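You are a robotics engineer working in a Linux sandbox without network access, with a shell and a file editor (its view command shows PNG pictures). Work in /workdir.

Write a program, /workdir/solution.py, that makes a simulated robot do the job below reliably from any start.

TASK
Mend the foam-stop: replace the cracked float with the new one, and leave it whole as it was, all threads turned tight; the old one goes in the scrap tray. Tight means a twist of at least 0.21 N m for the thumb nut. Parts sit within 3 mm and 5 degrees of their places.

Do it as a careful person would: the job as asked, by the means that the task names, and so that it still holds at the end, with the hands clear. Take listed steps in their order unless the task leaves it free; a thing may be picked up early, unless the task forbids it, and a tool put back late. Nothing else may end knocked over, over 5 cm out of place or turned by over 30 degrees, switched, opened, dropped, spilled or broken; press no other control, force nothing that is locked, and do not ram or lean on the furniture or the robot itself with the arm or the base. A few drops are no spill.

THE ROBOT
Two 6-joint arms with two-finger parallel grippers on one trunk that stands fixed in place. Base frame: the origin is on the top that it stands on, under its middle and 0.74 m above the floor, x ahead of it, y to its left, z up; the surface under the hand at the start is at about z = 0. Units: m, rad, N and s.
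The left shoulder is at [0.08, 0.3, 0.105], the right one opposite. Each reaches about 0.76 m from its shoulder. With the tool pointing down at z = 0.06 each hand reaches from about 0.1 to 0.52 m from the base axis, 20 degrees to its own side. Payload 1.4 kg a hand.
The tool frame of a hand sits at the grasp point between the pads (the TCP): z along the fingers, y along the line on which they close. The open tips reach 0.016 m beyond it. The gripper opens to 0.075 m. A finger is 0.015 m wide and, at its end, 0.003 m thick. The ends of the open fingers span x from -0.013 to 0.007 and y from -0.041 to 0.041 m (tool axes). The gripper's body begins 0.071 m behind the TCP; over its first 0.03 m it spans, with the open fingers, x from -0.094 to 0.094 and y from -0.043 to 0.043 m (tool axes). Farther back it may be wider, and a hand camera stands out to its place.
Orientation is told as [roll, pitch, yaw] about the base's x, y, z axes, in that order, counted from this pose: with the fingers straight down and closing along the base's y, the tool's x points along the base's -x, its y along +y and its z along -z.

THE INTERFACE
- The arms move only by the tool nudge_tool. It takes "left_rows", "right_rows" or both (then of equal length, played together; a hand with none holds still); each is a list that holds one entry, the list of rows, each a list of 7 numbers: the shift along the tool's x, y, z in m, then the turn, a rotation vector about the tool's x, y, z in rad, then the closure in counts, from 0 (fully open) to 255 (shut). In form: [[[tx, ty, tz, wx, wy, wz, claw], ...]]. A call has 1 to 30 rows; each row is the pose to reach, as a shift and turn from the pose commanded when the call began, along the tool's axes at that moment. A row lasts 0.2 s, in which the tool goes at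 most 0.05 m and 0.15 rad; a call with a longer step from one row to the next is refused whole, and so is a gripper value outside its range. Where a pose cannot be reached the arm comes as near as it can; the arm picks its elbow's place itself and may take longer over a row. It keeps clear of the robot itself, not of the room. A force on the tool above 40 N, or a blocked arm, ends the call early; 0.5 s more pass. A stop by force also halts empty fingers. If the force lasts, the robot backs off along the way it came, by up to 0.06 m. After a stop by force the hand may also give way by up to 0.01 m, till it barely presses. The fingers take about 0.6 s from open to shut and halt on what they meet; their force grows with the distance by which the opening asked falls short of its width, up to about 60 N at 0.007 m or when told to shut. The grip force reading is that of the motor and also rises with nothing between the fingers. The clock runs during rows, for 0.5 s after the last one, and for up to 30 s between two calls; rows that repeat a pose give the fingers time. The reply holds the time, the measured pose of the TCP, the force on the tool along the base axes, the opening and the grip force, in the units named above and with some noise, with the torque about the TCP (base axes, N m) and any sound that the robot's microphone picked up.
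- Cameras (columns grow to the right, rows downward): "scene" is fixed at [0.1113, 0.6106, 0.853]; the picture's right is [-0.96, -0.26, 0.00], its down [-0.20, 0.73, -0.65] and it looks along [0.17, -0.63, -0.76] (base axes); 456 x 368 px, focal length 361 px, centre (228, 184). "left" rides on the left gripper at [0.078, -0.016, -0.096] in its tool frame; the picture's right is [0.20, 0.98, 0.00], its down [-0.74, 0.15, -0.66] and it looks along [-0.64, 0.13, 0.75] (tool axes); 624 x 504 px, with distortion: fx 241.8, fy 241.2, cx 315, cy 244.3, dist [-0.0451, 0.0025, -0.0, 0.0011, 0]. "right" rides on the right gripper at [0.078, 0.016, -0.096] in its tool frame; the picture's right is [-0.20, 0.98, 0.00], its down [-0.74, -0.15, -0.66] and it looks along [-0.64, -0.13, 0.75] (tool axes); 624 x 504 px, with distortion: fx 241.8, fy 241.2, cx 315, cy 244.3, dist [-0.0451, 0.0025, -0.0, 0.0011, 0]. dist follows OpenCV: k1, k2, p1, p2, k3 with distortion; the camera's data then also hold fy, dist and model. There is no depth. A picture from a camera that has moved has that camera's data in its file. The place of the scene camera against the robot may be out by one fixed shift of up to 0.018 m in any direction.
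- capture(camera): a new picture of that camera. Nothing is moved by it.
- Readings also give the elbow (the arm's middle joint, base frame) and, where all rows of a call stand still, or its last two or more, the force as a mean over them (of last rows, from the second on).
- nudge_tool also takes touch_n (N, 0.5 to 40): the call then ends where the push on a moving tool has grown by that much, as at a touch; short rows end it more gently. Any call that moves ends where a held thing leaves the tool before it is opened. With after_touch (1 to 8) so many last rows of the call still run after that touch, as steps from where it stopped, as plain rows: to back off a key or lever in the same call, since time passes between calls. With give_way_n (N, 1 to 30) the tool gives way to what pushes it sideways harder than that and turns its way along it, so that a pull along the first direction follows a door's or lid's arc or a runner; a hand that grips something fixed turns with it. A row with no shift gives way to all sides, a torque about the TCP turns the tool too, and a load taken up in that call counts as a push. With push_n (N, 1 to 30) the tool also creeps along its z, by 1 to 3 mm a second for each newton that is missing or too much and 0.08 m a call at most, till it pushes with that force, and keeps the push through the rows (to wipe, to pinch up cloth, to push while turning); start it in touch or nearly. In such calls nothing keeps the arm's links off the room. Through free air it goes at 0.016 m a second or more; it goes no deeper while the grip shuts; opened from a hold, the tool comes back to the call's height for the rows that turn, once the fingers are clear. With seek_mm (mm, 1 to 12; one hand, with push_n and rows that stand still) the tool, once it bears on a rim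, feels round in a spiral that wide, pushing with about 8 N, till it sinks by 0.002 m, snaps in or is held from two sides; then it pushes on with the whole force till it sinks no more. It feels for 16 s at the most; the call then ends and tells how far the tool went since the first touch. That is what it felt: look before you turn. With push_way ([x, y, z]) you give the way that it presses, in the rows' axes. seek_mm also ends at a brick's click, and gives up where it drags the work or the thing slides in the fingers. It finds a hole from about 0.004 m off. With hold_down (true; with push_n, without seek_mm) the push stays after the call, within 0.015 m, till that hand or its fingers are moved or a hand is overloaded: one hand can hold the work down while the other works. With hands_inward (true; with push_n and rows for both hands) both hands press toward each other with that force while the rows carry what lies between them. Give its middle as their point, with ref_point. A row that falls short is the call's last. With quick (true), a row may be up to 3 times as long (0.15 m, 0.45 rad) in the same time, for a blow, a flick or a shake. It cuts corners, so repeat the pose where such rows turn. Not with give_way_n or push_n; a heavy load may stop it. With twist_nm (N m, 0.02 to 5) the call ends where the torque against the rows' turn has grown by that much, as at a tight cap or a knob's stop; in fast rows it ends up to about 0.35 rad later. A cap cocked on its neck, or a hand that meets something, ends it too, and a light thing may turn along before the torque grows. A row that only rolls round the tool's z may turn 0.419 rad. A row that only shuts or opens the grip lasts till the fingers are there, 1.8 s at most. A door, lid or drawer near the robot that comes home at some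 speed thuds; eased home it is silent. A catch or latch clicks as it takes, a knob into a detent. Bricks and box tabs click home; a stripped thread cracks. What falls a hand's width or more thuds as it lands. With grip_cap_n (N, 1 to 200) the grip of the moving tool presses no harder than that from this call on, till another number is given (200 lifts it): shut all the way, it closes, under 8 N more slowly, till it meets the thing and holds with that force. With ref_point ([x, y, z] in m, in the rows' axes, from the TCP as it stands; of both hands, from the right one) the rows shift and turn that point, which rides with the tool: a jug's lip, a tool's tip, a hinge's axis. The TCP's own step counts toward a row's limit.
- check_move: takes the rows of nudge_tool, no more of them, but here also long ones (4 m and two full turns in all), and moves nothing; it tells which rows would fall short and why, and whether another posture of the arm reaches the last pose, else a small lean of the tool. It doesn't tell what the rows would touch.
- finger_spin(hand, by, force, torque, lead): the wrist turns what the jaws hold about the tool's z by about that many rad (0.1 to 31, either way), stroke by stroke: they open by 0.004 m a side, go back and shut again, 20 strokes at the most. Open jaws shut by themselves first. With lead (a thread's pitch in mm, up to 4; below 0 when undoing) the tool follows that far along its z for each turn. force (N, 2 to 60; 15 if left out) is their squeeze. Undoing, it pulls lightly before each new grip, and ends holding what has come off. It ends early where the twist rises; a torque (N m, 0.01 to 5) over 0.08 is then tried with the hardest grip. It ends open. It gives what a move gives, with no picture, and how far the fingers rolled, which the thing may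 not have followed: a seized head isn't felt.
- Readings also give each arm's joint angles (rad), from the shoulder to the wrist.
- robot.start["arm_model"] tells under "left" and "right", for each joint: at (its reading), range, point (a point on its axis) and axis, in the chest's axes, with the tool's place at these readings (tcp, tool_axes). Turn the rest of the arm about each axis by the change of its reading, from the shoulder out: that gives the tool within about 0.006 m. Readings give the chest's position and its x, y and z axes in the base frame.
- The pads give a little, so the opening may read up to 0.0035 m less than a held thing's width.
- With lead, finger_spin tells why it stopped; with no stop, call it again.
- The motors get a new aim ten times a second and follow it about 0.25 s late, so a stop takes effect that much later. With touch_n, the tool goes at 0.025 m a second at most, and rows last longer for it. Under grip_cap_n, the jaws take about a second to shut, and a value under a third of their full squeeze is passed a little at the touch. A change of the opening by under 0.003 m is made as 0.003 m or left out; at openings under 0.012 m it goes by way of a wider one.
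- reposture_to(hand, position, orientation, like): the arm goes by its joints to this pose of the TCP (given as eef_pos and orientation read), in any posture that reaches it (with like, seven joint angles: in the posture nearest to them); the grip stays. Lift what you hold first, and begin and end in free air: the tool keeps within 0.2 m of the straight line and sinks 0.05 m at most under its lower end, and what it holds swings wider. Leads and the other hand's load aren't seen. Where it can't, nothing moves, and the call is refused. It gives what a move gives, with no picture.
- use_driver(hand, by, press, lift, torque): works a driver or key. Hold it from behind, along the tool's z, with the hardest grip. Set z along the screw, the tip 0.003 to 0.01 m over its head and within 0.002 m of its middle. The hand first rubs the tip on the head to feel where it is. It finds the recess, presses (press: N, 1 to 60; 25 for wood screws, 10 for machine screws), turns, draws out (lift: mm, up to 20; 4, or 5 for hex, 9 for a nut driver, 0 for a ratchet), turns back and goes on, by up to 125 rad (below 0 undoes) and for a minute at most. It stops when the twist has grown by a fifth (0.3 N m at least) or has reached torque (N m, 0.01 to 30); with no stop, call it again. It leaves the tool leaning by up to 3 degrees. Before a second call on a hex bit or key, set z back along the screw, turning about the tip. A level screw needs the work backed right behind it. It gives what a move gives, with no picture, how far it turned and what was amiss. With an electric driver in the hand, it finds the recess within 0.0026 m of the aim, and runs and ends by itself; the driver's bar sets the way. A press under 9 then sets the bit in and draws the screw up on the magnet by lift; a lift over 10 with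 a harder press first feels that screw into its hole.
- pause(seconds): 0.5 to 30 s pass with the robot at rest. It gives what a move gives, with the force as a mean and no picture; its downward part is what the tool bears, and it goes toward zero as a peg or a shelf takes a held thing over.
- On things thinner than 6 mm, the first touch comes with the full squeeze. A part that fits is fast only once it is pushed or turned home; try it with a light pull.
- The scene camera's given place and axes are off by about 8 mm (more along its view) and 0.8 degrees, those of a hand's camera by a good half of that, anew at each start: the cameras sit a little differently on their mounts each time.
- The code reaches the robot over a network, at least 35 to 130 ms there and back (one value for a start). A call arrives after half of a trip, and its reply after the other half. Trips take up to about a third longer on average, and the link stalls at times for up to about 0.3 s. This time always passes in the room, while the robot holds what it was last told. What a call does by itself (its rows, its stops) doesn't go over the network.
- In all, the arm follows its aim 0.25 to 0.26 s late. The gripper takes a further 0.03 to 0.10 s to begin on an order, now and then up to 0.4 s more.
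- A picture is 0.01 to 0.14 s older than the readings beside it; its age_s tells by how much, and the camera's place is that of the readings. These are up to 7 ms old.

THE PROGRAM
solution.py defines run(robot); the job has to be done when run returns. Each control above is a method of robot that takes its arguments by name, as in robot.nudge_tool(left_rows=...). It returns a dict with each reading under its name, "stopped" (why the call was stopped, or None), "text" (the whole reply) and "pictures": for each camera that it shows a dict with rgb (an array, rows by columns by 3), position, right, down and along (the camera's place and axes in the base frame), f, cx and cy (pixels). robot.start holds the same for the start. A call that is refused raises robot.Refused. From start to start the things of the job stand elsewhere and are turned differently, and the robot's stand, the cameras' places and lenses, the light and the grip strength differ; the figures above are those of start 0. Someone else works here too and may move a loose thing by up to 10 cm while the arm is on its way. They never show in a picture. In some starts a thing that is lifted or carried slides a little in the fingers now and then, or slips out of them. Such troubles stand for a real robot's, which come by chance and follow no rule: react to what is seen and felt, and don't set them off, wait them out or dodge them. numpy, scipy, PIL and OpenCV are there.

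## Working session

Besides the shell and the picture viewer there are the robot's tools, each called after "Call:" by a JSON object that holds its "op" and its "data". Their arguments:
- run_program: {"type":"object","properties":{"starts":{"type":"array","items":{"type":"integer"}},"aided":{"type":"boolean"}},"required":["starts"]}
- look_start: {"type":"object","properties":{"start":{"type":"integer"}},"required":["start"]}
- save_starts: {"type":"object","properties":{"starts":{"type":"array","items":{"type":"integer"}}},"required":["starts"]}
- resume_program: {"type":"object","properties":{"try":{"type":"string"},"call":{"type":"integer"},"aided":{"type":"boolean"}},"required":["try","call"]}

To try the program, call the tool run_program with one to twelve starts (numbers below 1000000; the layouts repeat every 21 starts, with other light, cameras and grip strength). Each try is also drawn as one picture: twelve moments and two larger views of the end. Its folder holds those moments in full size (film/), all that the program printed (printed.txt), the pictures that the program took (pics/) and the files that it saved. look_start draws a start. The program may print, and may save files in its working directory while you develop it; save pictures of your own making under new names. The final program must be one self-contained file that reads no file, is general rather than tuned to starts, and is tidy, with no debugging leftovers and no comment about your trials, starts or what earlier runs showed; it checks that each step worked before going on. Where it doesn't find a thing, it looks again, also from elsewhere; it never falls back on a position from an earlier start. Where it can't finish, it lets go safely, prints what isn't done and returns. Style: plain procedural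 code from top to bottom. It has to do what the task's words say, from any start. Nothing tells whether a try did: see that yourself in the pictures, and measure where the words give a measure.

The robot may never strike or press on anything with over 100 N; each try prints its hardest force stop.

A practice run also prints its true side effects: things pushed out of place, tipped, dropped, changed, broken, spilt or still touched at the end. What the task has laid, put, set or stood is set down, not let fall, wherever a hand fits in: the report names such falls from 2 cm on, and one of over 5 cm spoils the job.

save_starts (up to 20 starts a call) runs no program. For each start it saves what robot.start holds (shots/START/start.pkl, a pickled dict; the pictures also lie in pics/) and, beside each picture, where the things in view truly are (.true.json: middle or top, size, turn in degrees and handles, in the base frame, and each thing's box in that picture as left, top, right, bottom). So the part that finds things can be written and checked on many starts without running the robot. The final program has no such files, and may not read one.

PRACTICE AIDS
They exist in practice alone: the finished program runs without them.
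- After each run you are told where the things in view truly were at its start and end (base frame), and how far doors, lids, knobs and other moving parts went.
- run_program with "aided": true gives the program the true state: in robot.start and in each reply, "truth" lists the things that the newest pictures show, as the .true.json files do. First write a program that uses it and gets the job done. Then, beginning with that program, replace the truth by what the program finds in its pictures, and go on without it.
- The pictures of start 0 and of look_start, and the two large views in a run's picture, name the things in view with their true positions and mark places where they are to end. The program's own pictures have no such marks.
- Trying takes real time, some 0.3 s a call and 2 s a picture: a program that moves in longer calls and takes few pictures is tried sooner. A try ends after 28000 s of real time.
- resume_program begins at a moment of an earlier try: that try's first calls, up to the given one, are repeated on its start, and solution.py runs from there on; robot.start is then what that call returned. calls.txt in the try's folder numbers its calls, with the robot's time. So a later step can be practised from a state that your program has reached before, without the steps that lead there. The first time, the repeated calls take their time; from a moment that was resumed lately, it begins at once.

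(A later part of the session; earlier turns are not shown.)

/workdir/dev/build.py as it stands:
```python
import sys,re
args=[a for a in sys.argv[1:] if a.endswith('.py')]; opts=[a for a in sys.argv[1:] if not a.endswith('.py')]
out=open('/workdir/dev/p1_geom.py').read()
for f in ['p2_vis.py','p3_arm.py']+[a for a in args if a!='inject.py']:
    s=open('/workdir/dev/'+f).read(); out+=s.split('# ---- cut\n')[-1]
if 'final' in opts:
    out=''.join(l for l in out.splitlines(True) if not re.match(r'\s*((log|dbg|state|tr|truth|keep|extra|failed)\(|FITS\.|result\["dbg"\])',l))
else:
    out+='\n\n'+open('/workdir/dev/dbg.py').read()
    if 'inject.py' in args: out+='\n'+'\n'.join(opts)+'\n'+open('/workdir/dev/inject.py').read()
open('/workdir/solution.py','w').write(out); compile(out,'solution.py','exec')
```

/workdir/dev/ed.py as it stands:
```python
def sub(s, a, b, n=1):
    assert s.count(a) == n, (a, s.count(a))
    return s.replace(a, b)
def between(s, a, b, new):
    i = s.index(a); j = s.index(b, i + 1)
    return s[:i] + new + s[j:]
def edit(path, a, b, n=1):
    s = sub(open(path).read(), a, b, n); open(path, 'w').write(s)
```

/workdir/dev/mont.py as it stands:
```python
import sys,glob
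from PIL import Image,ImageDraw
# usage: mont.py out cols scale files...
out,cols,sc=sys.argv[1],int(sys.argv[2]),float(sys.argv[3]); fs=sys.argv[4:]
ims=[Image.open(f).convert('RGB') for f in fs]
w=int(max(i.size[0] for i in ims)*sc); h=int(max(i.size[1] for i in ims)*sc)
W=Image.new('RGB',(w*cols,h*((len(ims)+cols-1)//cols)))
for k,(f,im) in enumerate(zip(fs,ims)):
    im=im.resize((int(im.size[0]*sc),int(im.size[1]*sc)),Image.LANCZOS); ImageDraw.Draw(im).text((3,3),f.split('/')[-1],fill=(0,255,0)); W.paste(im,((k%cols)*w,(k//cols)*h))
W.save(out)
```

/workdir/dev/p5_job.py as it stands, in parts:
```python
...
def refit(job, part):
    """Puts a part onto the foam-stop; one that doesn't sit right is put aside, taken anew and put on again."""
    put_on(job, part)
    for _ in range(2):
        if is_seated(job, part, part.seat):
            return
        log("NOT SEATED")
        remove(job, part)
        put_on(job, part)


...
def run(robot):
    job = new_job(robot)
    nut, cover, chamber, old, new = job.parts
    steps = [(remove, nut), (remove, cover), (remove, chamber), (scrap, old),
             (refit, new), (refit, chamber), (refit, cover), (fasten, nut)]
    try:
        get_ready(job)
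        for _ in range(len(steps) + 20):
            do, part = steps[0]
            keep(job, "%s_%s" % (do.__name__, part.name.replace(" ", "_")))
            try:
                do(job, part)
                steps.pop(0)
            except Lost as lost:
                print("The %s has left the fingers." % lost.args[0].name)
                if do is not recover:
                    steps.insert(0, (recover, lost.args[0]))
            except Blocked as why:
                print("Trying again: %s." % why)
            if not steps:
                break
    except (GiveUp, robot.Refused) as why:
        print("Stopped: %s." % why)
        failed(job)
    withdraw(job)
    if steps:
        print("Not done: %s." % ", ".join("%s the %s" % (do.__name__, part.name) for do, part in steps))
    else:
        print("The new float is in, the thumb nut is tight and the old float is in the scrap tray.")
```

View /tmp/m.png

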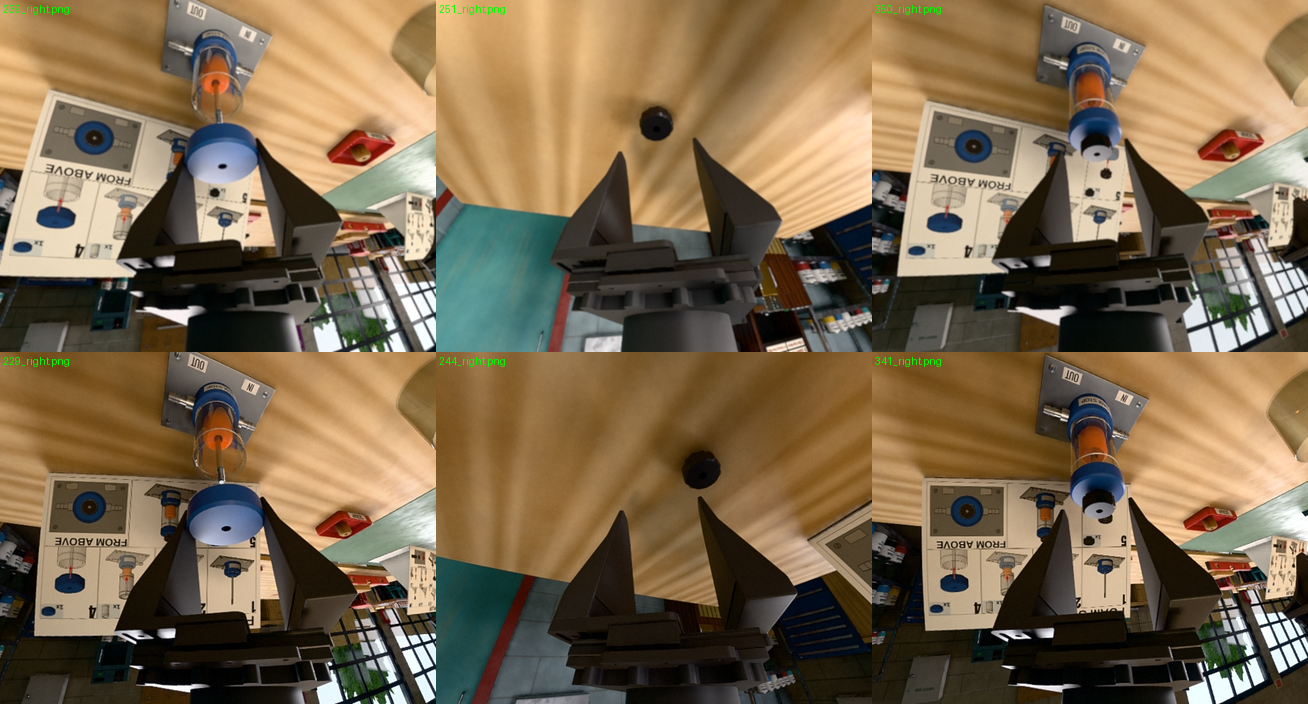

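Call:
{"op": "run_program", "data": {"starts": [3024,3025,3026,3027,3028,3029,3030,3031,3032,3033,3034,3035]}}

```text
start 3024: the program ran to its end; ended at 489 s after 293 calls; force stops 0; side effects: none; picture: runs/064_start3024/film.png
truly, at the start (base frame, m): new float middle [0.405, -0.279, 0.02], turned 111.0 degrees; clear chamber middle [0.295, -0.152, 0.087], turned -90.0 degrees; chamber cover middle [0.295, -0.152, 0.136], turned -90.0 degrees; thumb nut middle [0.295, -0.152, 0.158], turned -90.0 degrees; cracked float middle [0.295, -0.152, 0.07], turned -90.0 degrees; scrap tray top [0.457, 0.327, 0.004], turned -115.0 degrees; scrap tray middle [0.457, 0.327, 0.015], turned -115.0 degrees; cup of pale blue paint middle [0.155, 0.128, 0.045], turned -78.0 degrees; leaflet middle [0.575, -0.016, 0.133], turned -103.0 degrees
truly, at the end (base frame, m): new float middle [0.294, -0.152, 0.07], turned 155.0 degrees; clear chamber middle [0.296, -0.152, 0.087], turned -91.0 degrees; chamber cover middle [0.295, -0.152, 0.136], turned -90.0 degrees; thumb nut middle [0.295, -0.152, 0.158], turned -69.0 degrees; cracked float middle [0.457, 0.328, 0.024], turned -23.0 degrees; scrap tray top [0.457, 0.327, 0.004], turned -115.0 degrees; scrap tray middle [0.457, 0.327, 0.015], turned -115.0 degrees; cup of pale blue paint middle [0.155, 0.128, 0.045], turned -78.0 degrees; leaflet middle [0.575, -0.016, 0.133], turned -103.0 degrees
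The thumb nut took 6.1 turns and a twist of 0.38 N m.
The new float is in, the thumb nut is tight and the old float is in the scrap tray.

start 3025: the program ran to its end; ended at 472 s after 298 calls; force stops 0; side effects: none; picture: runs/064_start3025/film.png
truly, at the start (base frame, m): new float middle [0.24, -0.324, 0.02], turned 42.0 degrees; clear chamber middle [0.295, -0.102, 0.087], turned -90.0 degrees; chamber cover middle [0.295, -0.102, 0.136], turned -90.0 degrees; thumb nut middle [0.295, -0.102, 0.158], turned -90.0 degrees; cracked float middle [0.295, -0.102, 0.07], turned -90.0 degrees; scrap tray top [0.379, 0.266, 0.004], turned -105.0 degrees; scrap tray middle [0.379, 0.266, 0.015], turned -105.0 degrees; leaflet middle [0.533, -0.103, 0.133], turned -88.0 degrees; cup of pale blue paint middle [0.155, 0.178, 0.045], turned -78.0 degrees
truly, at the end (base frame, m): new float middle [0.294, -0.102, 0.07], turned 120.0 degrees; clear chamber middle [0.296, -0.102, 0.087], turned -90.0 degrees; chamber cover middle [0.295, -0.102, 0.136], turned -90.0 degrees; thumb nut middle [0.295, -0.102, 0.158], turned -77.0 degrees; cracked float middle [0.38, 0.268, 0.024], turned -36.0 degrees; scrap tray top [0.379, 0.266, 0.004], turned -105.0 degrees; scrap tray middle [0.379, 0.266, 0.015], turned -105.0 degrees; cup of pale blue paint middle [0.155, 0.178, 0.045], turned -78.0 degrees; leaflet middle [0.533, -0.103, 0.133], turned -88.0 degrees
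The thumb nut took 6.0 turns and a twist of 0.45 N m.
The new float is in, the thumb nut is tight and the old float is in the scrap tray.

start 3026: the program ran to its end; ended at 521 s after 314 calls; force stops 0; side effects: none; picture: runs/064_start3026/film.png
truly, at the start (base frame, m): new float middle [0.363, -0.302, 0.02], turned 174.0 degrees; clear chamber middle [0.295, -0.152, 0.087], turned -90.0 degrees; chamber cover middle [0.295, -0.152, 0.136], turned -90.0 degrees; thumb nut middle [0.295, -0.152, 0.158], turned -90.0 degrees; cracked float middle [0.295, -0.152, 0.07], turned -90.0 degrees; scrap tray top [0.365, 0.315, 0.004], turned -61.0 degrees; scrap tray middle [0.365, 0.315, 0.015], turned -61.0 degrees; leaflet middle [0.534, -0.163, 0.133], turned -83.0 degrees; cup of pale blue paint middle [0.155, 0.128, 0.045], turned -78.0 degrees
truly, at the end (base frame, m): new float middle [0.295, -0.153, 0.07], turned -154.0 degrees; clear chamber middle [0.296, -0.151, 0.087], turned -90.0 degrees; chamber cover middle [0.296, -0.152, 0.136], turned -91.0 degrees; thumb nut middle [0.295, -0.152, 0.158], turned -99.0 degrees; cracked float middle [0.366, 0.281, 0.021], turned 93.0 degrees; scrap tray top [0.365, 0.315, 0.004], turned -61.0 degrees; scrap tray middle [0.365, 0.315, 0.015], turned -61.0 degrees; cup of pale blue paint middle [0.155, 0.128, 0.045], turned -78.0 degrees; leaflet middle [0.534, -0.163, 0.133], turned -83.0 degrees
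The old float has left the fingers.
The thumb nut took 6.0 turns and a twist of 0.41 N m.
The new float is in, the thumb nut is tight and the old float is in the scrap tray.

start 3027: the program ran to its end; ended at 486 s after 304 calls; force stops 0; side effects: none; picture: runs/064_start3027/film.png
truly, at the start (base frame, m): new float middle [0.208, -0.21, 0.02], turned 101.0 degrees; clear chamber middle [0.295, -0.152, 0.087], turned -90.0 degrees; chamber cover middle [0.295, -0.152, 0.136], turned -90.0 degrees; thumb nut middle [0.295, -0.152, 0.158], turned -90.0 degrees; cracked float middle [0.295, -0.152, 0.07], turned -90.0 degrees; scrap tray top [0.437, 0.336, 0.004], turned -76.0 degrees; scrap tray middle [0.437, 0.336, 0.015], turned -76.0 degrees; leaflet middle [0.546, -0.156, 0.133], turned -78.0 degrees; cup of pale blue paint middle [0.155, 0.128, 0.045], turned -78.0 degrees
truly, at the end (base frame, m): new float middle [0.295, -0.153, 0.07], turned 137.0 degrees; clear chamber middle [0.295, -0.153, 0.087], turned -88.0 degrees; chamber cover middle [0.295, -0.152, 0.136], turned -90.0 degrees; thumb nut middle [0.295, -0.152, 0.158], turned -56.0 degrees; cracked float middle [0.428, 0.333, 0.024], turned -21.0 degrees; scrap tray top [0.437, 0.336, 0.004], turned -76.0 degrees; scrap tray middle [0.437, 0.336, 0.015], turned -76.0 degrees; cup of pale blue paint middle [0.155, 0.128, 0.045], turned -78.0 degrees; leaflet middle [0.546, -0.156, 0.133], turned -78.0 degrees
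The thumb nut has left the fingers.
The thumb nut took 6.1 turns and a twist of 0.37 N m.
The new float is in, the thumb nut is tight and the old float is in the scrap tray.

start 3028: the program ran to its end; ended at 483 s after 300 calls; force stops 0; side effects: none; picture: runs/064_start3028/film.png
truly, at the start (base frame, m): new float middle [0.3, -0.364, 0.02], turned 73.0 degrees; clear chamber middle [0.295, -0.152, 0.087], turned -90.0 degrees; chamber cover middle [0.295, -0.152, 0.136], turned -90.0 degrees; thumb nut middle [0.295, -0.152, 0.158], turned -90.0 degrees; cracked float middle [0.295, -0.152, 0.07], turned -90.0 degrees; scrap tray top [0.354, 0.353, 0.004], turned -92.0 degrees; scrap tray middle [0.354, 0.353, 0.015], turned -92.0 degrees; leaflet middle [0.489, -0.011, 0.133], turned -84.0 degrees; cup of pale blue paint middle [0.155, 0.128, 0.045], turned -78.0 degrees
truly, at the end (base frame, m): new float middle [0.294, -0.152, 0.07], turned 121.0 degrees; clear chamber middle [0.295, -0.152, 0.087], turned -91.0 degrees; chamber cover middle [0.295, -0.152, 0.136], turned -90.0 degrees; thumb nut middle [0.295, -0.152, 0.158], turned -79.0 degrees; cracked float middle [0.356, 0.353, 0.024], turned -10.0 degrees; scrap tray top [0.354, 0.353, 0.004], turned -92.0 degrees; scrap tray middle [0.354, 0.353, 0.015], turned -92.0 degrees; cup of pale blue paint middle [0.155, 0.128, 0.045], turned -78.0 degrees; leaflet middle [0.489, -0.011, 0.133], turned -84.0 degrees
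The thumb nut took 6.1 turns and a twist of 0.41 N m.
The new float is in, the thumb nut is tight and the old float is in the scrap tray.

start 3029: the program ran to its end; ended at 482 s after 306 calls; force stops 0; side effects: none; picture: runs/064_start3029/film.png
truly, at the start (base frame, m): new float middle [0.282, -0.24, 0.02], turned 80.0 degrees; clear chamber middle [0.295, -0.102, 0.087], turned -90.0 degrees; chamber cover middle [0.295, -0.102, 0.136], turned -90.0 degrees; thumb nut middle [0.295, -0.102, 0.158], turned -90.0 degrees; cracked float middle [0.295, -0.102, 0.07], turned -90.0 degrees; scrap tray top [0.431, 0.332, 0.004], turned -93.0 degrees; scrap tray middle [0.431, 0.332, 0.015], turned -93.0 degrees; leaflet middle [0.573, -0.162, 0.133], turned -82.0 degrees; cup of pale blue paint middle [0.155, 0.178, 0.045], turned -78.0 degrees
truly, at the end (base frame, m): new float middle [0.296, -0.102, 0.07], turned 106.0 degrees; clear chamber middle [0.295, -0.102, 0.087], turned -105.0 degrees; chamber cover middle [0.296, -0.102, 0.136], turned -91.0 degrees; thumb nut middle [0.295, -0.102, 0.158], turned -74.0 degrees; cracked float middle [0.431, 0.334, 0.024], turned -25.0 degrees; scrap tray top [0.431, 0.332, 0.004], turned -93.0 degrees; scrap tray middle [0.431, 0.332, 0.015], turned -93.0 degrees; cup of pale blue paint middle [0.155, 0.178, 0.045], turned -78.0 degrees; leaflet middle [0.573, -0.162, 0.133], turned -82.0 degrees
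The thumb nut took 6.1 turns and a twist of 0.46 N m.
The new float is in, the thumb nut is tight and the old float is in the scrap tray.

start 3030: the program ran to its end; ended at 480 s after 301 calls; force stops 0; side effects: none; picture: runs/064_start3030/film.png
truly, at the start (base frame, m): new float middle [0.31, -0.034, 0.02], turned -97.0 degrees; clear chamber middle [0.295, -0.152, 0.087], turned -90.0 degrees; chamber cover middle [0.295, -0.152, 0.136], turned -90.0 degrees; thumb nut middle [0.295, -0.152, 0.158], turned -90.0 degrees; scrap tray top [0.425, 0.316, 0.004], turned -57.0 degrees; scrap tray middle [0.425, 0.316, 0.015], turned -57.0 degrees; leaflet middle [0.558, -0.14, 0.133], turned -100.0 degrees; cup of pale blue paint middle [0.155, 0.128, 0.045], turned -78.0 degrees
truly, at the end (base frame, m): clear chamber middle [0.295, -0.152, 0.087], turned -91.0 degrees; chamber cover middle [0.295, -0.152, 0.136], turned -89.0 degrees; thumb nut middle [0.295, -0.152, 0.158], turned -64.0 degrees; cracked float middle [0.43, 0.318, 0.024], turned -15.0 degrees; scrap tray top [0.426, 0.316, 0.004], turned -57.0 degrees; scrap tray middle [0.426, 0.316, 0.015], turned -57.0 degrees; cup of pale blue paint middle [0.155, 0.128, 0.045], turned -78.0 degrees; leaflet middle [0.558, -0.14, 0.133], turned -100.0 degrees
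The thumb nut took 6.2 turns and a twist of 0.43 N m.
The new float is in, the thumb nut is tight and the old float is in the scrap tray.

start 3031: the program ran to its end; ended at 659 s after 383 calls; force stops 0; side effects: none; picture: runs/064_start3031/film.png
truly, at the start (base frame, m): new float middle [0.163, -0.421, 0.02], turned -44.0 degrees; clear chamber middle [0.295, -0.152, 0.087], turned -90.0 degrees; chamber cover middle [0.295, -0.152, 0.136], turned -90.0 degrees; thumb nut middle [0.295, -0.152, 0.158], turned -90.0 degrees; cracked float middle [0.295, -0.152, 0.07], turned -90.0 degrees; scrap tray top [0.427, 0.248, 0.004], turned -110.0 degrees; scrap tray middle [0.427, 0.248, 0.015], turned -110.0 degrees; leaflet middle [0.561, -0.25, 0.133], turned -74.0 degrees; cup of pale blue paint middle [0.155, 0.128, 0.045], turned -78.0 degrees
truly, at the end (base frame, m): new float middle [0.295, -0.153, 0.07], turned 69.0 degrees; clear chamber middle [0.295, -0.152, 0.087], turned -158.0 degrees; chamber cover middle [0.295, -0.151, 0.136], turned -89.0 degrees; thumb nut middle [0.295, -0.152, 0.158], turned -69.0 degrees; cracked float middle [0.428, 0.249, 0.024], turned -29.0 degrees; scrap tray top [0.427, 0.248, 0.004], turned -110.0 degrees; scrap tray middle [0.427, 0.248, 0.015], turned -110.0 degrees; cup of pale blue paint middle [0.155, 0.128, 0.045], turned -78.0 degrees; leaflet middle [0.561, -0.25, 0.133], turned -74.0 degrees
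The chamber has left the fingers.
The thumb nut took 6.0 turns and a twist of 0.39 N m.
The new float is in, the thumb nut is tight and the old float is in the scrap tray.

start 3032: the program ran to its end; ended at 477 s after 296 calls; force stops 0; side effects: none; picture: runs/064_start3032/film.png
truly, at the start (base frame, m): new float middle [0.234, -0.341, 0.02], turned -135.0 degrees; clear chamber middle [0.295, -0.152, 0.087], turned -90.0 degrees; chamber cover middle [0.295, -0.152, 0.136], turned -90.0 degrees; thumb nut middle [0.295, -0.152, 0.158], turned -90.0 degrees; cracked float middle [0.295, -0.152, 0.07], turned -90.0 degrees; scrap tray top [0.417, 0.241, 0.004], turned -61.0 degrees; scrap tray middle [0.417, 0.241, 0.015], turned -61.0 degrees; leaflet middle [0.498, -0.121, 0.133], turned -75.0 degrees; cup of pale blue paint middle [0.155, 0.128, 0.045], turned -78.0 degrees
truly, at the end (base frame, m): new float middle [0.295, -0.152, 0.07], turned -68.0 degrees; clear chamber middle [0.296, -0.152, 0.087], turned -90.0 degrees; chamber cover middle [0.295, -0.152, 0.136], turned -90.0 degrees; thumb nut middle [0.295, -0.152, 0.158], turned -84.0 degrees; cracked float middle [0.421, 0.243, 0.024], turned -36.0 degrees; scrap tray top [0.417, 0.241, 0.004], turned -61.0 degrees; scrap tray middle [0.417, 0.241, 0.015], turned -61.0 degrees; cup of pale blue paint middle [0.155, 0.128, 0.045], turned -78.0 degrees; leaflet middle [0.498, -0.121, 0.133], turned -75.0 degrees
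The thumb nut took 6.1 turns and a twist of 0.36 N m.
The new float is in, the thumb nut is tight and the old float is in the scrap tray.

start 3033: the program ran to its end; ended at 544 s after 345 calls; force stops 0; side effects: none; picture: runs/064_start3033/film.png
truly, at the start (base frame, m): new float middle [0.219, -0.28, 0.02], turned -73.0 degrees; clear chamber middle [0.295, -0.152, 0.087], turned -90.0 degrees; chamber cover middle [0.295, -0.152, 0.136], turned -90.0 degrees; thumb nut middle [0.295, -0.152, 0.158], turned -90.0 degrees; cracked float middle [0.295, -0.152, 0.07], turned -90.0 degrees; scrap tray top [0.338, 0.245, 0.004], turned -70.0 degrees; scrap tray middle [0.338, 0.245, 0.015], turned -70.0 degrees; cup of pale blue paint middle [0.155, 0.128, 0.045], turned -78.0 degrees; leaflet middle [0.564, -0.004, 0.133], turned -90.0 degrees
truly, at the end (base frame, m): new float middle [0.294, -0.152, 0.07], turned -18.0 degrees; clear chamber middle [0.295, -0.152, 0.087], turned 179.0 degrees; chamber cover middle [0.295, -0.152, 0.136], turned -47.0 degrees; thumb nut middle [0.295, -0.152, 0.158], turned -81.0 degrees; cracked float middle [0.34, 0.247, 0.024], turned -38.0 degrees; scrap tray top [0.338, 0.245, 0.004], turned -70.0 degrees; scrap tray middle [0.338, 0.245, 0.015], turned -70.0 degrees; cup of pale blue paint middle [0.155, 0.128, 0.045], turned -78.0 degrees; leaflet middle [0.564, -0.004, 0.133], turned -90.0 degrees
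The chamber has left the fingers.
The chamber has left the fingers.
The cover has left the fingers.
The thumb nut took 6.0 turns and a twist of 0.36 N m.
The new float is in, the thumb nut is tight and the old float is in the scrap tray.

start 3034: the program ran to its end; ended at 482 s after 306 calls; force stops 0; side effects: none; picture: runs/064_start3034/film.png
truly, at the start (base frame, m): new float middle [0.307, -0.311, 0.02], turned 169.0 degrees; clear chamber middle [0.245, -0.152, 0.087], turned -90.0 degrees; chamber cover middle [0.245, -0.152, 0.136], turned -90.0 degrees; thumb nut middle [0.245, -0.152, 0.158], turned -90.0 degrees; cracked float middle [0.245, -0.152, 0.07], turned -90.0 degrees; scrap tray top [0.36, 0.306, 0.004], turned -54.0 degrees; scrap tray middle [0.36, 0.306, 0.015], turned -54.0 degrees; leaflet middle [0.53, -0.052, 0.133], turned -94.0 degrees; cup of pale blue paint middle [0.105, 0.128, 0.045], turned -78.0 degrees
truly, at the end (base frame, m): new float middle [0.244, -0.153, 0.07], turned -150.0 degrees; clear chamber middle [0.245, -0.152, 0.087], turned -91.0 degrees; chamber cover middle [0.245, -0.152, 0.136], turned -90.0 degrees; thumb nut middle [0.245, -0.152, 0.158], turned -82.0 degrees; cracked float middle [0.359, 0.308, 0.024], turned -21.0 degrees; scrap tray top [0.36, 0.306, 0.004], turned -54.0 degrees; scrap tray middle [0.36, 0.306, 0.015], turned -54.0 degrees; cup of pale blue paint middle [0.105, 0.128, 0.045], turned -78.0 degrees; leaflet middle [0.53, -0.052, 0.133], turned -94.0 degrees
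The thumb nut took 6.1 turns and a twist of 0.37 N m.
The new float is in, the thumb nut is tight and the old float is in the scrap tray.

start 3035: the program ran to its end; ended at 518 s after 311 calls; force stops 0; side effects: none; picture: runs/064_start3035/film.png
truly, at the start (base frame, m): new float middle [0.259, -0.266, 0.02], turned 111.0 degrees; clear chamber middle [0.295, -0.152, 0.087], turned -90.0 degrees; chamber cover middle [0.295, -0.152, 0.136], turned -90.0 degrees; thumb nut middle [0.295, -0.152, 0.158], turned -90.0 degrees; cracked float middle [0.295, -0.152, 0.07], turned -90.0 degrees; scrap tray top [0.385, 0.231, 0.004], turned -109.0 degrees; scrap tray middle [0.385, 0.231, 0.015], turned -109.0 degrees; cup of pale blue paint middle [0.155, 0.128, 0.045], turned -78.0 degrees; leaflet middle [0.614, -0.012, 0.133], turned -92.0 degrees
truly, at the end (base frame, m): new float middle [0.295, -0.153, 0.07], turned 144.0 degrees; clear chamber middle [0.295, -0.152, 0.087], turned -89.0 degrees; chamber cover middle [0.295, -0.151, 0.136], turned -88.0 degrees; thumb nut middle [0.295, -0.152, 0.158], turned -115.0 degrees; cracked float middle [0.388, 0.232, 0.024], turned -39.0 degrees; scrap tray top [0.385, 0.231, 0.004], turned -109.0 degrees; scrap tray middle [0.385, 0.231, 0.015], turned -109.0 degrees; cup of pale blue paint middle [0.155, 0.128, 0.045], turned -78.0 degrees
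The thumb nut took 6.0 turns and a twist of 0.38 N m.
The new float is in, the thumb nut is tight and the old float is in the scrap tray.
```

```bash
cd /workdir; a=$(ls runs/064_start3026/pics/*_left.png | tail -3); b=$(ls runs/064_start3030/pics/*_right.png | tail -1); c=$(ls runs/064_start3026/pics/*_right.png | tail -1); d=$(ls runs/064_start3026/film/* | tail -1); echo $a $b $c $d; python3 dev/mont.py /tmp/m.png 3 0.7 $a $c $b $d; ls runs/064_start3026/film; wc -l runs/064_start3026/calls.txt; grep -n "left" runs/064_start3026/calls.txt | tail -40 | cut -c1-170
```

```text
runs/064_start3026/pics/191_left.png runs/064_start3026/pics/200_left.png runs/064_start3026/pics/207_left.png runs/064_start3030/pics/339_right.png runs/064_start3026/pics/355_right.png runs/064_start3026/film/11_521s.png
00_0s.png
01_24s.png
02_50s.png
03_76s.png
04_101s.png
05_130s.png
06_164s.png
07_206s.png
08_260s.png
09_339s.png
10_421s.png
11_521s.png
314 runs/064_start3026/calls.txt
```

View /tmp/m.png

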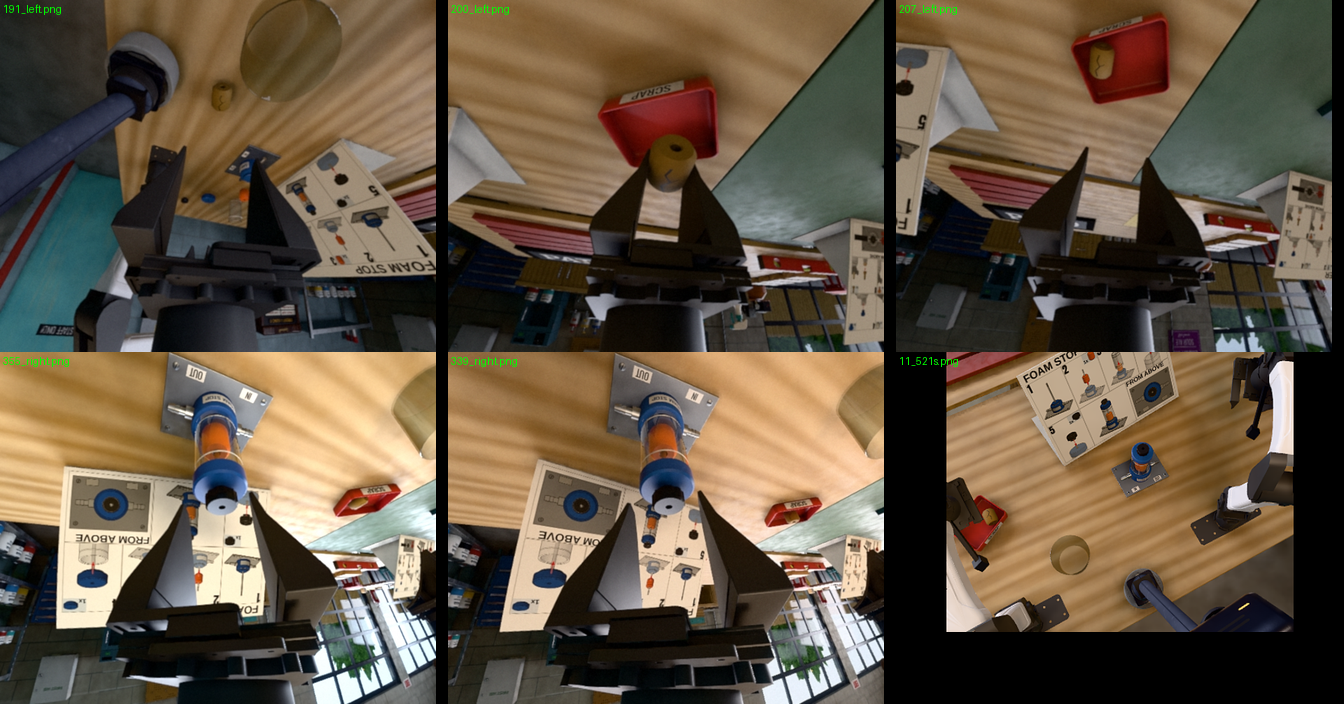

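```bash
cd /workdir/dev
python3 - <<'E'
from ed import edit
edit('p5_job.py','''    """Puts a part onto the foam-stop; one that doesn't sit right is put aside, taken anew and put on again."""
''','''    """Puts a part onto the foam-stop. One that is felt to go home but isn't seen to sit right is put aside, taken
    anew and put on again; the third time, the feel decides."""
''')
edit('p5_job.py','''    except (GiveUp, robot.Refused) as why:
        print("Stopped''','''    except (GiveUp, robot.Refused, ValueError, cv2.error) as why:
        print("Stopped''')
E
python3 build.py p4_parts.py p5_job.py final; python3 lint.py; diff old/v063/final.py /workdir/solution.py; mkdir -p old/v065; cp p?_*.py old/v065/; cp /workdir/solution.py old/v065/final.py; grep -n "open(\|pickle\|truth\|import " /workdir/solution.py
```

```text
1755c1755,1756
<     """Puts a part onto the foam-stop; one that doesn't sit right is put aside, taken anew and put on again."""
---
>     """Puts a part onto the foam-stop. One that is felt to go home but isn't seen to sit right is put aside, taken
>     anew and put on again; the third time, the feel decides."""
1871c1872
<     except (GiveUp, robot.Refused) as why:
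---
>     except (GiveUp, robot.Refused, ValueError, cv2.error) as why:
7:from contextlib import suppress
8:from itertools import permutations, product
9:from types import SimpleNamespace
11:import cv2
12:import numpy as np
```

Call:
{"op": "run_program", "data": {"starts": [3036,3037,3038,3039,3040,3041,3042,3043,3044,3045,3046,3047]}}

```text
start 3036: the program ran to its end; ended at 468 s after 298 calls; force stops 0; side effects: none; picture: runs/065_start3036/film.png
truly, at the start (base frame, m): new float middle [0.183, -0.192, 0.02], turned 146.0 degrees; clear chamber middle [0.295, -0.152, 0.087], turned -90.0 degrees; chamber cover middle [0.295, -0.152, 0.136], turned -90.0 degrees; thumb nut middle [0.295, -0.152, 0.158], turned -90.0 degrees; cracked float middle [0.295, -0.152, 0.07], turned -90.0 degrees; scrap tray top [0.366, 0.28, 0.004], turned -82.0 degrees; scrap tray middle [0.366, 0.28, 0.015], turned -82.0 degrees; leaflet middle [0.54, -0.194, 0.133], turned -94.0 degrees; cup of pale blue paint middle [0.155, 0.128, 0.045], turned -78.0 degrees
truly, at the end (base frame, m): new float middle [0.295, -0.152, 0.07], turned 166.0 degrees; clear chamber middle [0.295, -0.152, 0.087], turned -90.0 degrees; chamber cover middle [0.295, -0.152, 0.136], turned -89.0 degrees; thumb nut middle [0.295, -0.152, 0.158], turned -81.0 degrees; cracked float middle [0.371, 0.281, 0.024], turned -32.0 degrees; scrap tray top [0.366, 0.28, 0.004], turned -82.0 degrees; scrap tray middle [0.366, 0.28, 0.015], turned -82.0 degrees; cup of pale blue paint middle [0.155, 0.128, 0.045], turned -78.0 degrees; leaflet middle [0.54, -0.194, 0.133], turned -94.0 degrees
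The thumb nut took 6.1 turns and a twist of 0.44 N m.
The new float is in, the thumb nut is tight and the old float is in the scrap tray.

start 3037: the program ran to its end; ended at 503 s after 313 calls; force stops 0; side effects: none; picture: runs/065_start3037/film.png
truly, at the start (base frame, m): new float middle [0.19, -0.186, 0.02], turned 128.0 degrees; clear chamber middle [0.295, -0.152, 0.087], turned -90.0 degrees; chamber cover middle [0.295, -0.152, 0.136], turned -90.0 degrees; thumb nut middle [0.295, -0.152, 0.158], turned -90.0 degrees; cracked float middle [0.295, -0.152, 0.07], turned -90.0 degrees; scrap tray top [0.353, 0.297, 0.004], turned -88.0 degrees; scrap tray middle [0.353, 0.297, 0.015], turned -88.0 degrees; leaflet middle [0.486, -0.24, 0.133], turned -101.0 degrees; cup of pale blue paint middle [0.155, 0.128, 0.045], turned -78.0 degrees
truly, at the end (base frame, m): new float middle [0.296, -0.152, 0.07], turned 148.0 degrees; clear chamber middle [0.295, -0.152, 0.087], turned -91.0 degrees; chamber cover middle [0.295, -0.152, 0.136], turned -101.0 degrees; thumb nut middle [0.295, -0.152, 0.158], turned -78.0 degrees; cracked float middle [0.361, 0.298, 0.024], turned -26.0 degrees; scrap tray top [0.353, 0.297, 0.004], turned -88.0 degrees; scrap tray middle [0.353, 0.297, 0.015], turned -88.0 degrees; cup of pale blue paint middle [0.155, 0.128, 0.045], turned -78.0 degrees; leaflet middle [0.486, -0.24, 0.133], turned -101.0 degrees
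The cover has left the fingers.
The thumb nut took 6.0 turns and a twist of 0.40 N m.
The new float is in, the thumb nut is tight and the old float is in the scrap tray.

start 3038: the program ran to its end; ended at 485 s after 303 calls; force stops 0; side effects: none; picture: runs/065_start3038/film.png
truly, at the start (base frame, m): new float middle [0.35, -0.215, 0.02], turned -96.0 degrees; clear chamber middle [0.295, -0.102, 0.087], turned -90.0 degrees; chamber cover middle [0.295, -0.102, 0.136], turned -90.0 degrees; thumb nut middle [0.295, -0.102, 0.158], turned -90.0 degrees; cracked float middle [0.295, -0.102, 0.07], turned -90.0 degrees; scrap tray top [0.36, 0.342, 0.004], turned -60.0 degrees; scrap tray middle [0.36, 0.342, 0.015], turned -60.0 degrees; cup of pale blue paint middle [0.155, 0.178, 0.045], turned -78.0 degrees; leaflet middle [0.612, -0.028, 0.133], turned -90.0 degrees
truly, at the end (base frame, m): new float middle [0.295, -0.103, 0.07], turned -42.0 degrees; clear chamber middle [0.296, -0.102, 0.087], turned -90.0 degrees; chamber cover middle [0.295, -0.102, 0.136], turned -91.0 degrees; thumb nut middle [0.295, -0.102, 0.158], turned -118.0 degrees; cracked float middle [0.367, 0.345, 0.024], turned -22.0 degrees; scrap tray top [0.36, 0.342, 0.004], turned -60.0 degrees; scrap tray middle [0.36, 0.342, 0.015], turned -60.0 degrees; cup of pale blue paint middle [0.155, 0.178, 0.045], turned -78.0 degrees
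The thumb nut took 6.1 turns and a twist of 0.43 N m.
The new float is in, the thumb nut is tight and the old float is in the scrap tray.

start 3039: the program ran to its end; ended at 582 s after 375 calls; force stops 0; side effects: none; picture: runs/065_start3039/film.png
truly, at the start (base frame, m): new float middle [0.331, -0.439, 0.02], turned 148.0 degrees; clear chamber middle [0.295, -0.152, 0.087], turned -90.0 degrees; chamber cover middle [0.295, -0.152, 0.136], turned -90.0 degrees; thumb nut middle [0.295, -0.152, 0.158], turned -90.0 degrees; scrap tray top [0.461, 0.326, 0.004], turned -86.0 degrees; scrap tray middle [0.461, 0.326, 0.015], turned -86.0 degrees; leaflet middle [0.544, -0.193, 0.133], turned -77.0 degrees; cup of pale blue paint middle [0.155, 0.128, 0.045], turned -78.0 degrees
truly, at the end (base frame, m): clear chamber middle [0.295, -0.152, 0.087], turned 118.0 degrees; chamber cover middle [0.295, -0.151, 0.136], turned -20.0 degrees; thumb nut middle [0.295, -0.152, 0.158], turned 139.0 degrees; cracked float middle [0.461, 0.327, 0.024], turned -13.0 degrees; scrap tray top [0.461, 0.326, 0.004], turned -86.0 degrees; scrap tray middle [0.461, 0.326, 0.015], turned -86.0 degrees; cup of pale blue paint middle [0.155, 0.128, 0.045], turned -78.0 degrees; leaflet middle [0.544, -0.193, 0.133], turned -77.0 degrees
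The chamber has left the fingers.
The thumb nut has left the fingers.
The thumb nut has left the fingers.
The thumb nut took 6.0 turns and a twist of 0.39 N m.
The new float is in, the thumb nut is tight and the old float is in the scrap tray.

start 3040: the program ran to its end; ended at 544 s after 348 calls; force stops 0; side effects: none; picture: runs/065_start3040/film.png
truly, at the start (base frame, m): new float middle [0.189, -0.253, 0.02], turned -115.0 degrees; clear chamber middle [0.245, -0.152, 0.087], turned -90.0 degrees; chamber cover middle [0.245, -0.152, 0.136], turned -90.0 degrees; thumb nut middle [0.245, -0.152, 0.158], turned -90.0 degrees; cracked float middle [0.245, -0.152, 0.07], turned -90.0 degrees; scrap tray top [0.423, 0.302, 0.004], turned -96.0 degrees; scrap tray middle [0.423, 0.302, 0.015], turned -96.0 degrees; leaflet middle [0.426, -0.248, 0.133], turned -93.0 degrees; cup of pale blue paint middle [0.105, 0.128, 0.045], turned -78.0 degrees
truly, at the end (base frame, m): new float middle [0.245, -0.153, 0.07], turned -52.0 degrees; clear chamber middle [0.245, -0.152, 0.087], turned -90.0 degrees; chamber cover middle [0.245, -0.152, 0.136], turned 30.0 degrees; thumb nut middle [0.245, -0.152, 0.158], turned -79.0 degrees; cracked float middle [0.427, 0.305, 0.024], turned -21.0 degrees; scrap tray top [0.423, 0.302, 0.004], turned -96.0 degrees; scrap tray middle [0.423, 0.302, 0.015], turned -96.0 degrees; leaflet middle [0.426, -0.248, 0.133], turned -93.0 degrees; cup of pale blue paint middle [0.105, 0.128, 0.045], turned -78.0 degrees
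The thumb nut took 6.0 turns and a twist of 0.43 N m.
The new float is in, the thumb nut is tight and the old float is in the scrap tray.

start 3041: the program ran to its end; ended at 488 s after 302 calls; force stops 0; side effects: none; picture: runs/065_start3041/film.png
truly, at the start (base frame, m): new float middle [0.15, -0.16, 0.02], turned 55.0 degrees; clear chamber middle [0.245, -0.152, 0.087], turned -90.0 degrees; chamber cover middle [0.245, -0.152, 0.136], turned -90.0 degrees; thumb nut middle [0.245, -0.152, 0.158], turned -90.0 degrees; cracked float middle [0.245, -0.152, 0.07], turned -90.0 degrees; scrap tray top [0.394, 0.315, 0.004], turned -52.0 degrees; scrap tray middle [0.394, 0.315, 0.015], turned -52.0 degrees; leaflet middle [0.448, -0.109, 0.133], turned -89.0 degrees; cup of pale blue paint middle [0.105, 0.128, 0.045], turned -78.0 degrees
truly, at the end (base frame, m): new float middle [0.245, -0.152, 0.07], turned 66.0 degrees; clear chamber middle [0.245, -0.152, 0.087], turned -91.0 degrees; chamber cover middle [0.245, -0.152, 0.136], turned -90.0 degrees; thumb nut middle [0.245, -0.152, 0.158], turned -80.0 degrees; cracked float middle [0.395, 0.318, 0.024], turned -19.0 degrees; scrap tray top [0.394, 0.315, 0.004], turned -52.0 degrees; scrap tray middle [0.394, 0.315, 0.015], turned -52.0 degrees; cup of pale blue paint middle [0.105, 0.128, 0.045], turned -78.0 degrees; leaflet middle [0.448, -0.109, 0.133], turned -89.0 degrees
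The thumb nut took 6.1 turns and a twist of 0.41 N m.
The new float is in, the thumb nut is tight and the old float is in the scrap tray.

start 3042: the program ran to its end; ended at 470 s after 301 calls; force stops 0; side effects: none; picture: runs/065_start3042/film.png
truly, at the start (base frame, m): new float middle [0.283, -0.309, 0.02], turned 85.0 degrees; clear chamber middle [0.245, -0.152, 0.087], turned -90.0 degrees; chamber cover middle [0.245, -0.152, 0.136], turned -90.0 degrees; thumb nut middle [0.245, -0.152, 0.158], turned -90.0 degrees; cracked float middle [0.245, -0.152, 0.07], turned -90.0 degrees; scrap tray top [0.326, 0.231, 0.004], turned -70.0 degrees; scrap tray middle [0.326, 0.231, 0.015], turned -70.0 degrees; leaflet middle [0.542, -0.001, 0.133], turned -92.0 degrees; cup of pale blue paint middle [0.105, 0.128, 0.045], turned -78.0 degrees
truly, at the end (base frame, m): new float middle [0.245, -0.153, 0.07], turned 125.0 degrees; clear chamber middle [0.244, -0.152, 0.087], turned -77.0 degrees; chamber cover middle [0.245, -0.153, 0.136], turned 36.0 degrees; thumb nut middle [0.245, -0.152, 0.158], turned -94.0 degrees; cracked float middle [0.331, 0.233, 0.024], turned -36.0 degrees; scrap tray top [0.326, 0.231, 0.004], turned -70.0 degrees; scrap tray middle [0.326, 0.231, 0.015], turned -70.0 degrees; cup of pale blue paint middle [0.105, 0.128, 0.045], turned -78.0 degrees; leaflet middle [0.542, -0.001, 0.133], turned -92.0 degrees
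The thumb nut took 6.4 turns and a twist of 0.40 N m.
The new float is in, the thumb nut is tight and the old float is in the scrap tray.

start 3043: the program ran to its end; ended at 475 s after 303 calls; force stops 0; side effects: none; picture: runs/065_start3043/film.png
truly, at the start (base frame, m): new float middle [0.379, -0.423, 0.02], turned 113.0 degrees; clear chamber middle [0.295, -0.152, 0.087], turned -90.0 degrees; chamber cover middle [0.295, -0.152, 0.136], turned -90.0 degrees; thumb nut middle [0.295, -0.152, 0.158], turned -90.0 degrees; cracked float middle [0.295, -0.152, 0.07], turned -90.0 degrees; scrap tray top [0.489, 0.312, 0.004], turned -51.0 degrees; scrap tray middle [0.489, 0.312, 0.015], turned -51.0 degrees; cup of pale blue paint middle [0.155, 0.128, 0.045], turned -78.0 degrees; leaflet middle [0.539, -0.023, 0.133], turned -79.0 degrees
truly, at the end (base frame, m): new float middle [0.295, -0.153, 0.07], turned 167.0 degrees; clear chamber middle [0.295, -0.152, 0.087], turned -90.0 degrees; chamber cover middle [0.295, -0.152, 0.136], turned -89.0 degrees; thumb nut middle [0.295, -0.152, 0.158], turned -72.0 degrees; cracked float middle [0.487, 0.314, 0.024], turned -25.0 degrees; scrap tray top [0.489, 0.312, 0.004], turned -51.0 degrees; scrap tray middle [0.489, 0.312, 0.015], turned -51.0 degrees; cup of pale blue paint middle [0.155, 0.128, 0.045], turned -78.0 degrees; leaflet middle [0.539, -0.023, 0.133], turned -79.0 degrees
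The thumb nut took 6.1 turns and a twist of 0.54 N m.
The new float is in, the thumb nut is tight and the old float is in the scrap tray.

start 3044: the program ran to its end; ended at 487 s after 303 calls; force stops 0; side effects: none; picture: runs/065_start3044/film.png
truly, at the start (base frame, m): new float middle [0.354, -0.321, 0.02], turned -164.0 degrees; clear chamber middle [0.295, -0.152, 0.087], turned -90.0 degrees; chamber cover middle [0.295, -0.152, 0.136], turned -90.0 degrees; thumb nut middle [0.295, -0.152, 0.158], turned -90.0 degrees; cracked float middle [0.295, -0.152, 0.07], turned -90.0 degrees; scrap tray top [0.459, 0.33, 0.004], turned -79.0 degrees; scrap tray middle [0.459, 0.33, 0.015], turned -79.0 degrees; leaflet middle [0.54, -0.049, 0.133], turned -90.0 degrees; cup of pale blue paint middle [0.155, 0.128, 0.045], turned -78.0 degrees
truly, at the end (base frame, m): new float middle [0.295, -0.152, 0.07], turned -128.0 degrees; clear chamber middle [0.295, -0.152, 0.087], turned -79.0 degrees; chamber cover middle [0.295, -0.152, 0.136], turned -92.0 degrees; thumb nut middle [0.295, -0.152, 0.158], turned -69.0 degrees; cracked float middle [0.463, 0.33, 0.024], turned -23.0 degrees; scrap tray top [0.459, 0.33, 0.004], turned -79.0 degrees; scrap tray middle [0.459, 0.33, 0.015], turned -79.0 degrees; cup of pale blue paint middle [0.155, 0.128, 0.045], turned -78.0 degrees; leaflet middle [0.54, -0.049, 0.133], turned -90.0 degrees
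The thumb nut took 6.0 turns and a twist of 0.41 N m.
The new float is in, the thumb nut is tight and the old float is in the scrap tray.

start 3045: the program ran to its end; ended at 463 s after 287 calls; force stops 0; side effects: none; picture: runs/065_start3045/film.png
truly, at the start (base frame, m): new float middle [0.405, -0.279, 0.02], turned 111.0 degrees; clear chamber middle [0.295, -0.152, 0.087], turned -90.0 degrees; chamber cover middle [0.295, -0.152, 0.136], turned -90.0 degrees; thumb nut middle [0.295, -0.152, 0.158], turned -90.0 degrees; cracked float middle [0.295, -0.152, 0.07], turned -90.0 degrees; scrap tray top [0.457, 0.327, 0.004], turned -115.0 degrees; scrap tray middle [0.457, 0.327, 0.015], turned -115.0 degrees; cup of pale blue paint middle [0.155, 0.128, 0.045], turned -78.0 degrees; leaflet middle [0.575, -0.016, 0.133], turned -103.0 degrees
truly, at the end (base frame, m): new float middle [0.295, -0.153, 0.07], turned 155.0 degrees; clear chamber middle [0.295, -0.153, 0.087], turned -91.0 degrees; chamber cover middle [0.295, -0.152, 0.136], turned -90.0 degrees; thumb nut middle [0.295, -0.152, 0.158], turned -76.0 degrees; cracked float middle [0.456, 0.331, 0.024], turned -22.0 degrees; scrap tray top [0.457, 0.327, 0.004], turned -115.0 degrees; scrap tray middle [0.457, 0.327, 0.015], turned -115.0 degrees; cup of pale blue paint middle [0.155, 0.128, 0.045], turned -78.0 degrees; leaflet middle [0.575, -0.016, 0.133], turned -103.0 degrees
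The thumb nut took 6.1 turns and a twist of 0.44 N m.
The new float is in, the thumb nut is tight and the old float is in the scrap tray.

start 3046: the program ran to its end; ended at 546 s after 366 calls; force stops 0; side effects: none; picture: runs/065_start3046/film.png
truly, at the start (base frame, m): new float middle [0.24, -0.324, 0.02], turned 42.0 degrees; clear chamber middle [0.295, -0.102, 0.087], turned -90.0 degrees; chamber cover middle [0.295, -0.102, 0.136], turned -90.0 degrees; thumb nut middle [0.295, -0.102, 0.158], turned -90.0 degrees; cracked float middle [0.295, -0.102, 0.07], turned -90.0 degrees; scrap tray top [0.379, 0.266, 0.004], turned -105.0 degrees; scrap tray middle [0.379, 0.266, 0.015], turned -105.0 degrees; leaflet middle [0.533, -0.103, 0.133], turned -88.0 degrees; cup of pale blue paint middle [0.155, 0.178, 0.045], turned -78.0 degrees
truly, at the end (base frame, m): new float middle [0.295, -0.101, 0.07], turned 78.0 degrees; clear chamber middle [0.295, -0.102, 0.087], turned -81.0 degrees; chamber cover middle [0.295, -0.102, 0.136], turned -82.0 degrees; thumb nut middle [0.295, -0.102, 0.158], turned -87.0 degrees; cracked float middle [0.381, 0.266, 0.024], turned -38.0 degrees; scrap tray top [0.379, 0.266, 0.004], turned -105.0 degrees; scrap tray middle [0.379, 0.266, 0.015], turned -105.0 degrees; cup of pale blue paint middle [0.155, 0.178, 0.045], turned -78.0 degrees; leaflet middle [0.533, -0.103, 0.133], turned -88.0 degrees
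The new float has left the fingers.
The thumb nut took 6.0 turns and a twist of 0.37 N m.
The new float is in, the thumb nut is tight and the old float is in the scrap tray.

start 3047: the program ran to its end; ended at 476 s after 295 calls; force stops 0; side effects: none; picture: runs/065_start3047/film.png
truly, at the start (base frame, m): new float middle [0.363, -0.302, 0.02], turned 174.0 degrees; clear chamber middle [0.295, -0.152, 0.087], turned -90.0 degrees; chamber cover middle [0.295, -0.152, 0.136], turned -90.0 degrees; thumb nut middle [0.295, -0.152, 0.158], turned -90.0 degrees; cracked float middle [0.295, -0.152, 0.07], turned -90.0 degrees; scrap tray top [0.365, 0.315, 0.004], turned -61.0 degrees; scrap tray middle [0.365, 0.315, 0.015], turned -61.0 degrees; leaflet middle [0.534, -0.163, 0.133], turned -83.0 degrees; cup of pale blue paint middle [0.155, 0.128, 0.045], turned -78.0 degrees
truly, at the end (base frame, m): new float middle [0.295, -0.152, 0.07], turned -151.0 degrees; clear chamber middle [0.296, -0.152, 0.087], turned -90.0 degrees; chamber cover middle [0.296, -0.152, 0.136], turned -90.0 degrees; thumb nut middle [0.295, -0.152, 0.158], turned -98.0 degrees; cracked float middle [0.37, 0.317, 0.024], turned -22.0 degrees; scrap tray top [0.365, 0.315, 0.004], turned -61.0 degrees; scrap tray middle [0.365, 0.315, 0.015], turned -61.0 degrees; cup of pale blue paint middle [0.155, 0.128, 0.045], turned -78.0 degrees; leaflet middle [0.534, -0.163, 0.133], turned -83.0 degrees
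The thumb nut took 6.0 turns and a twist of 0.42 N m.
The new float is in, the thumb nut is tight and the old float is in the scrap tray.
```

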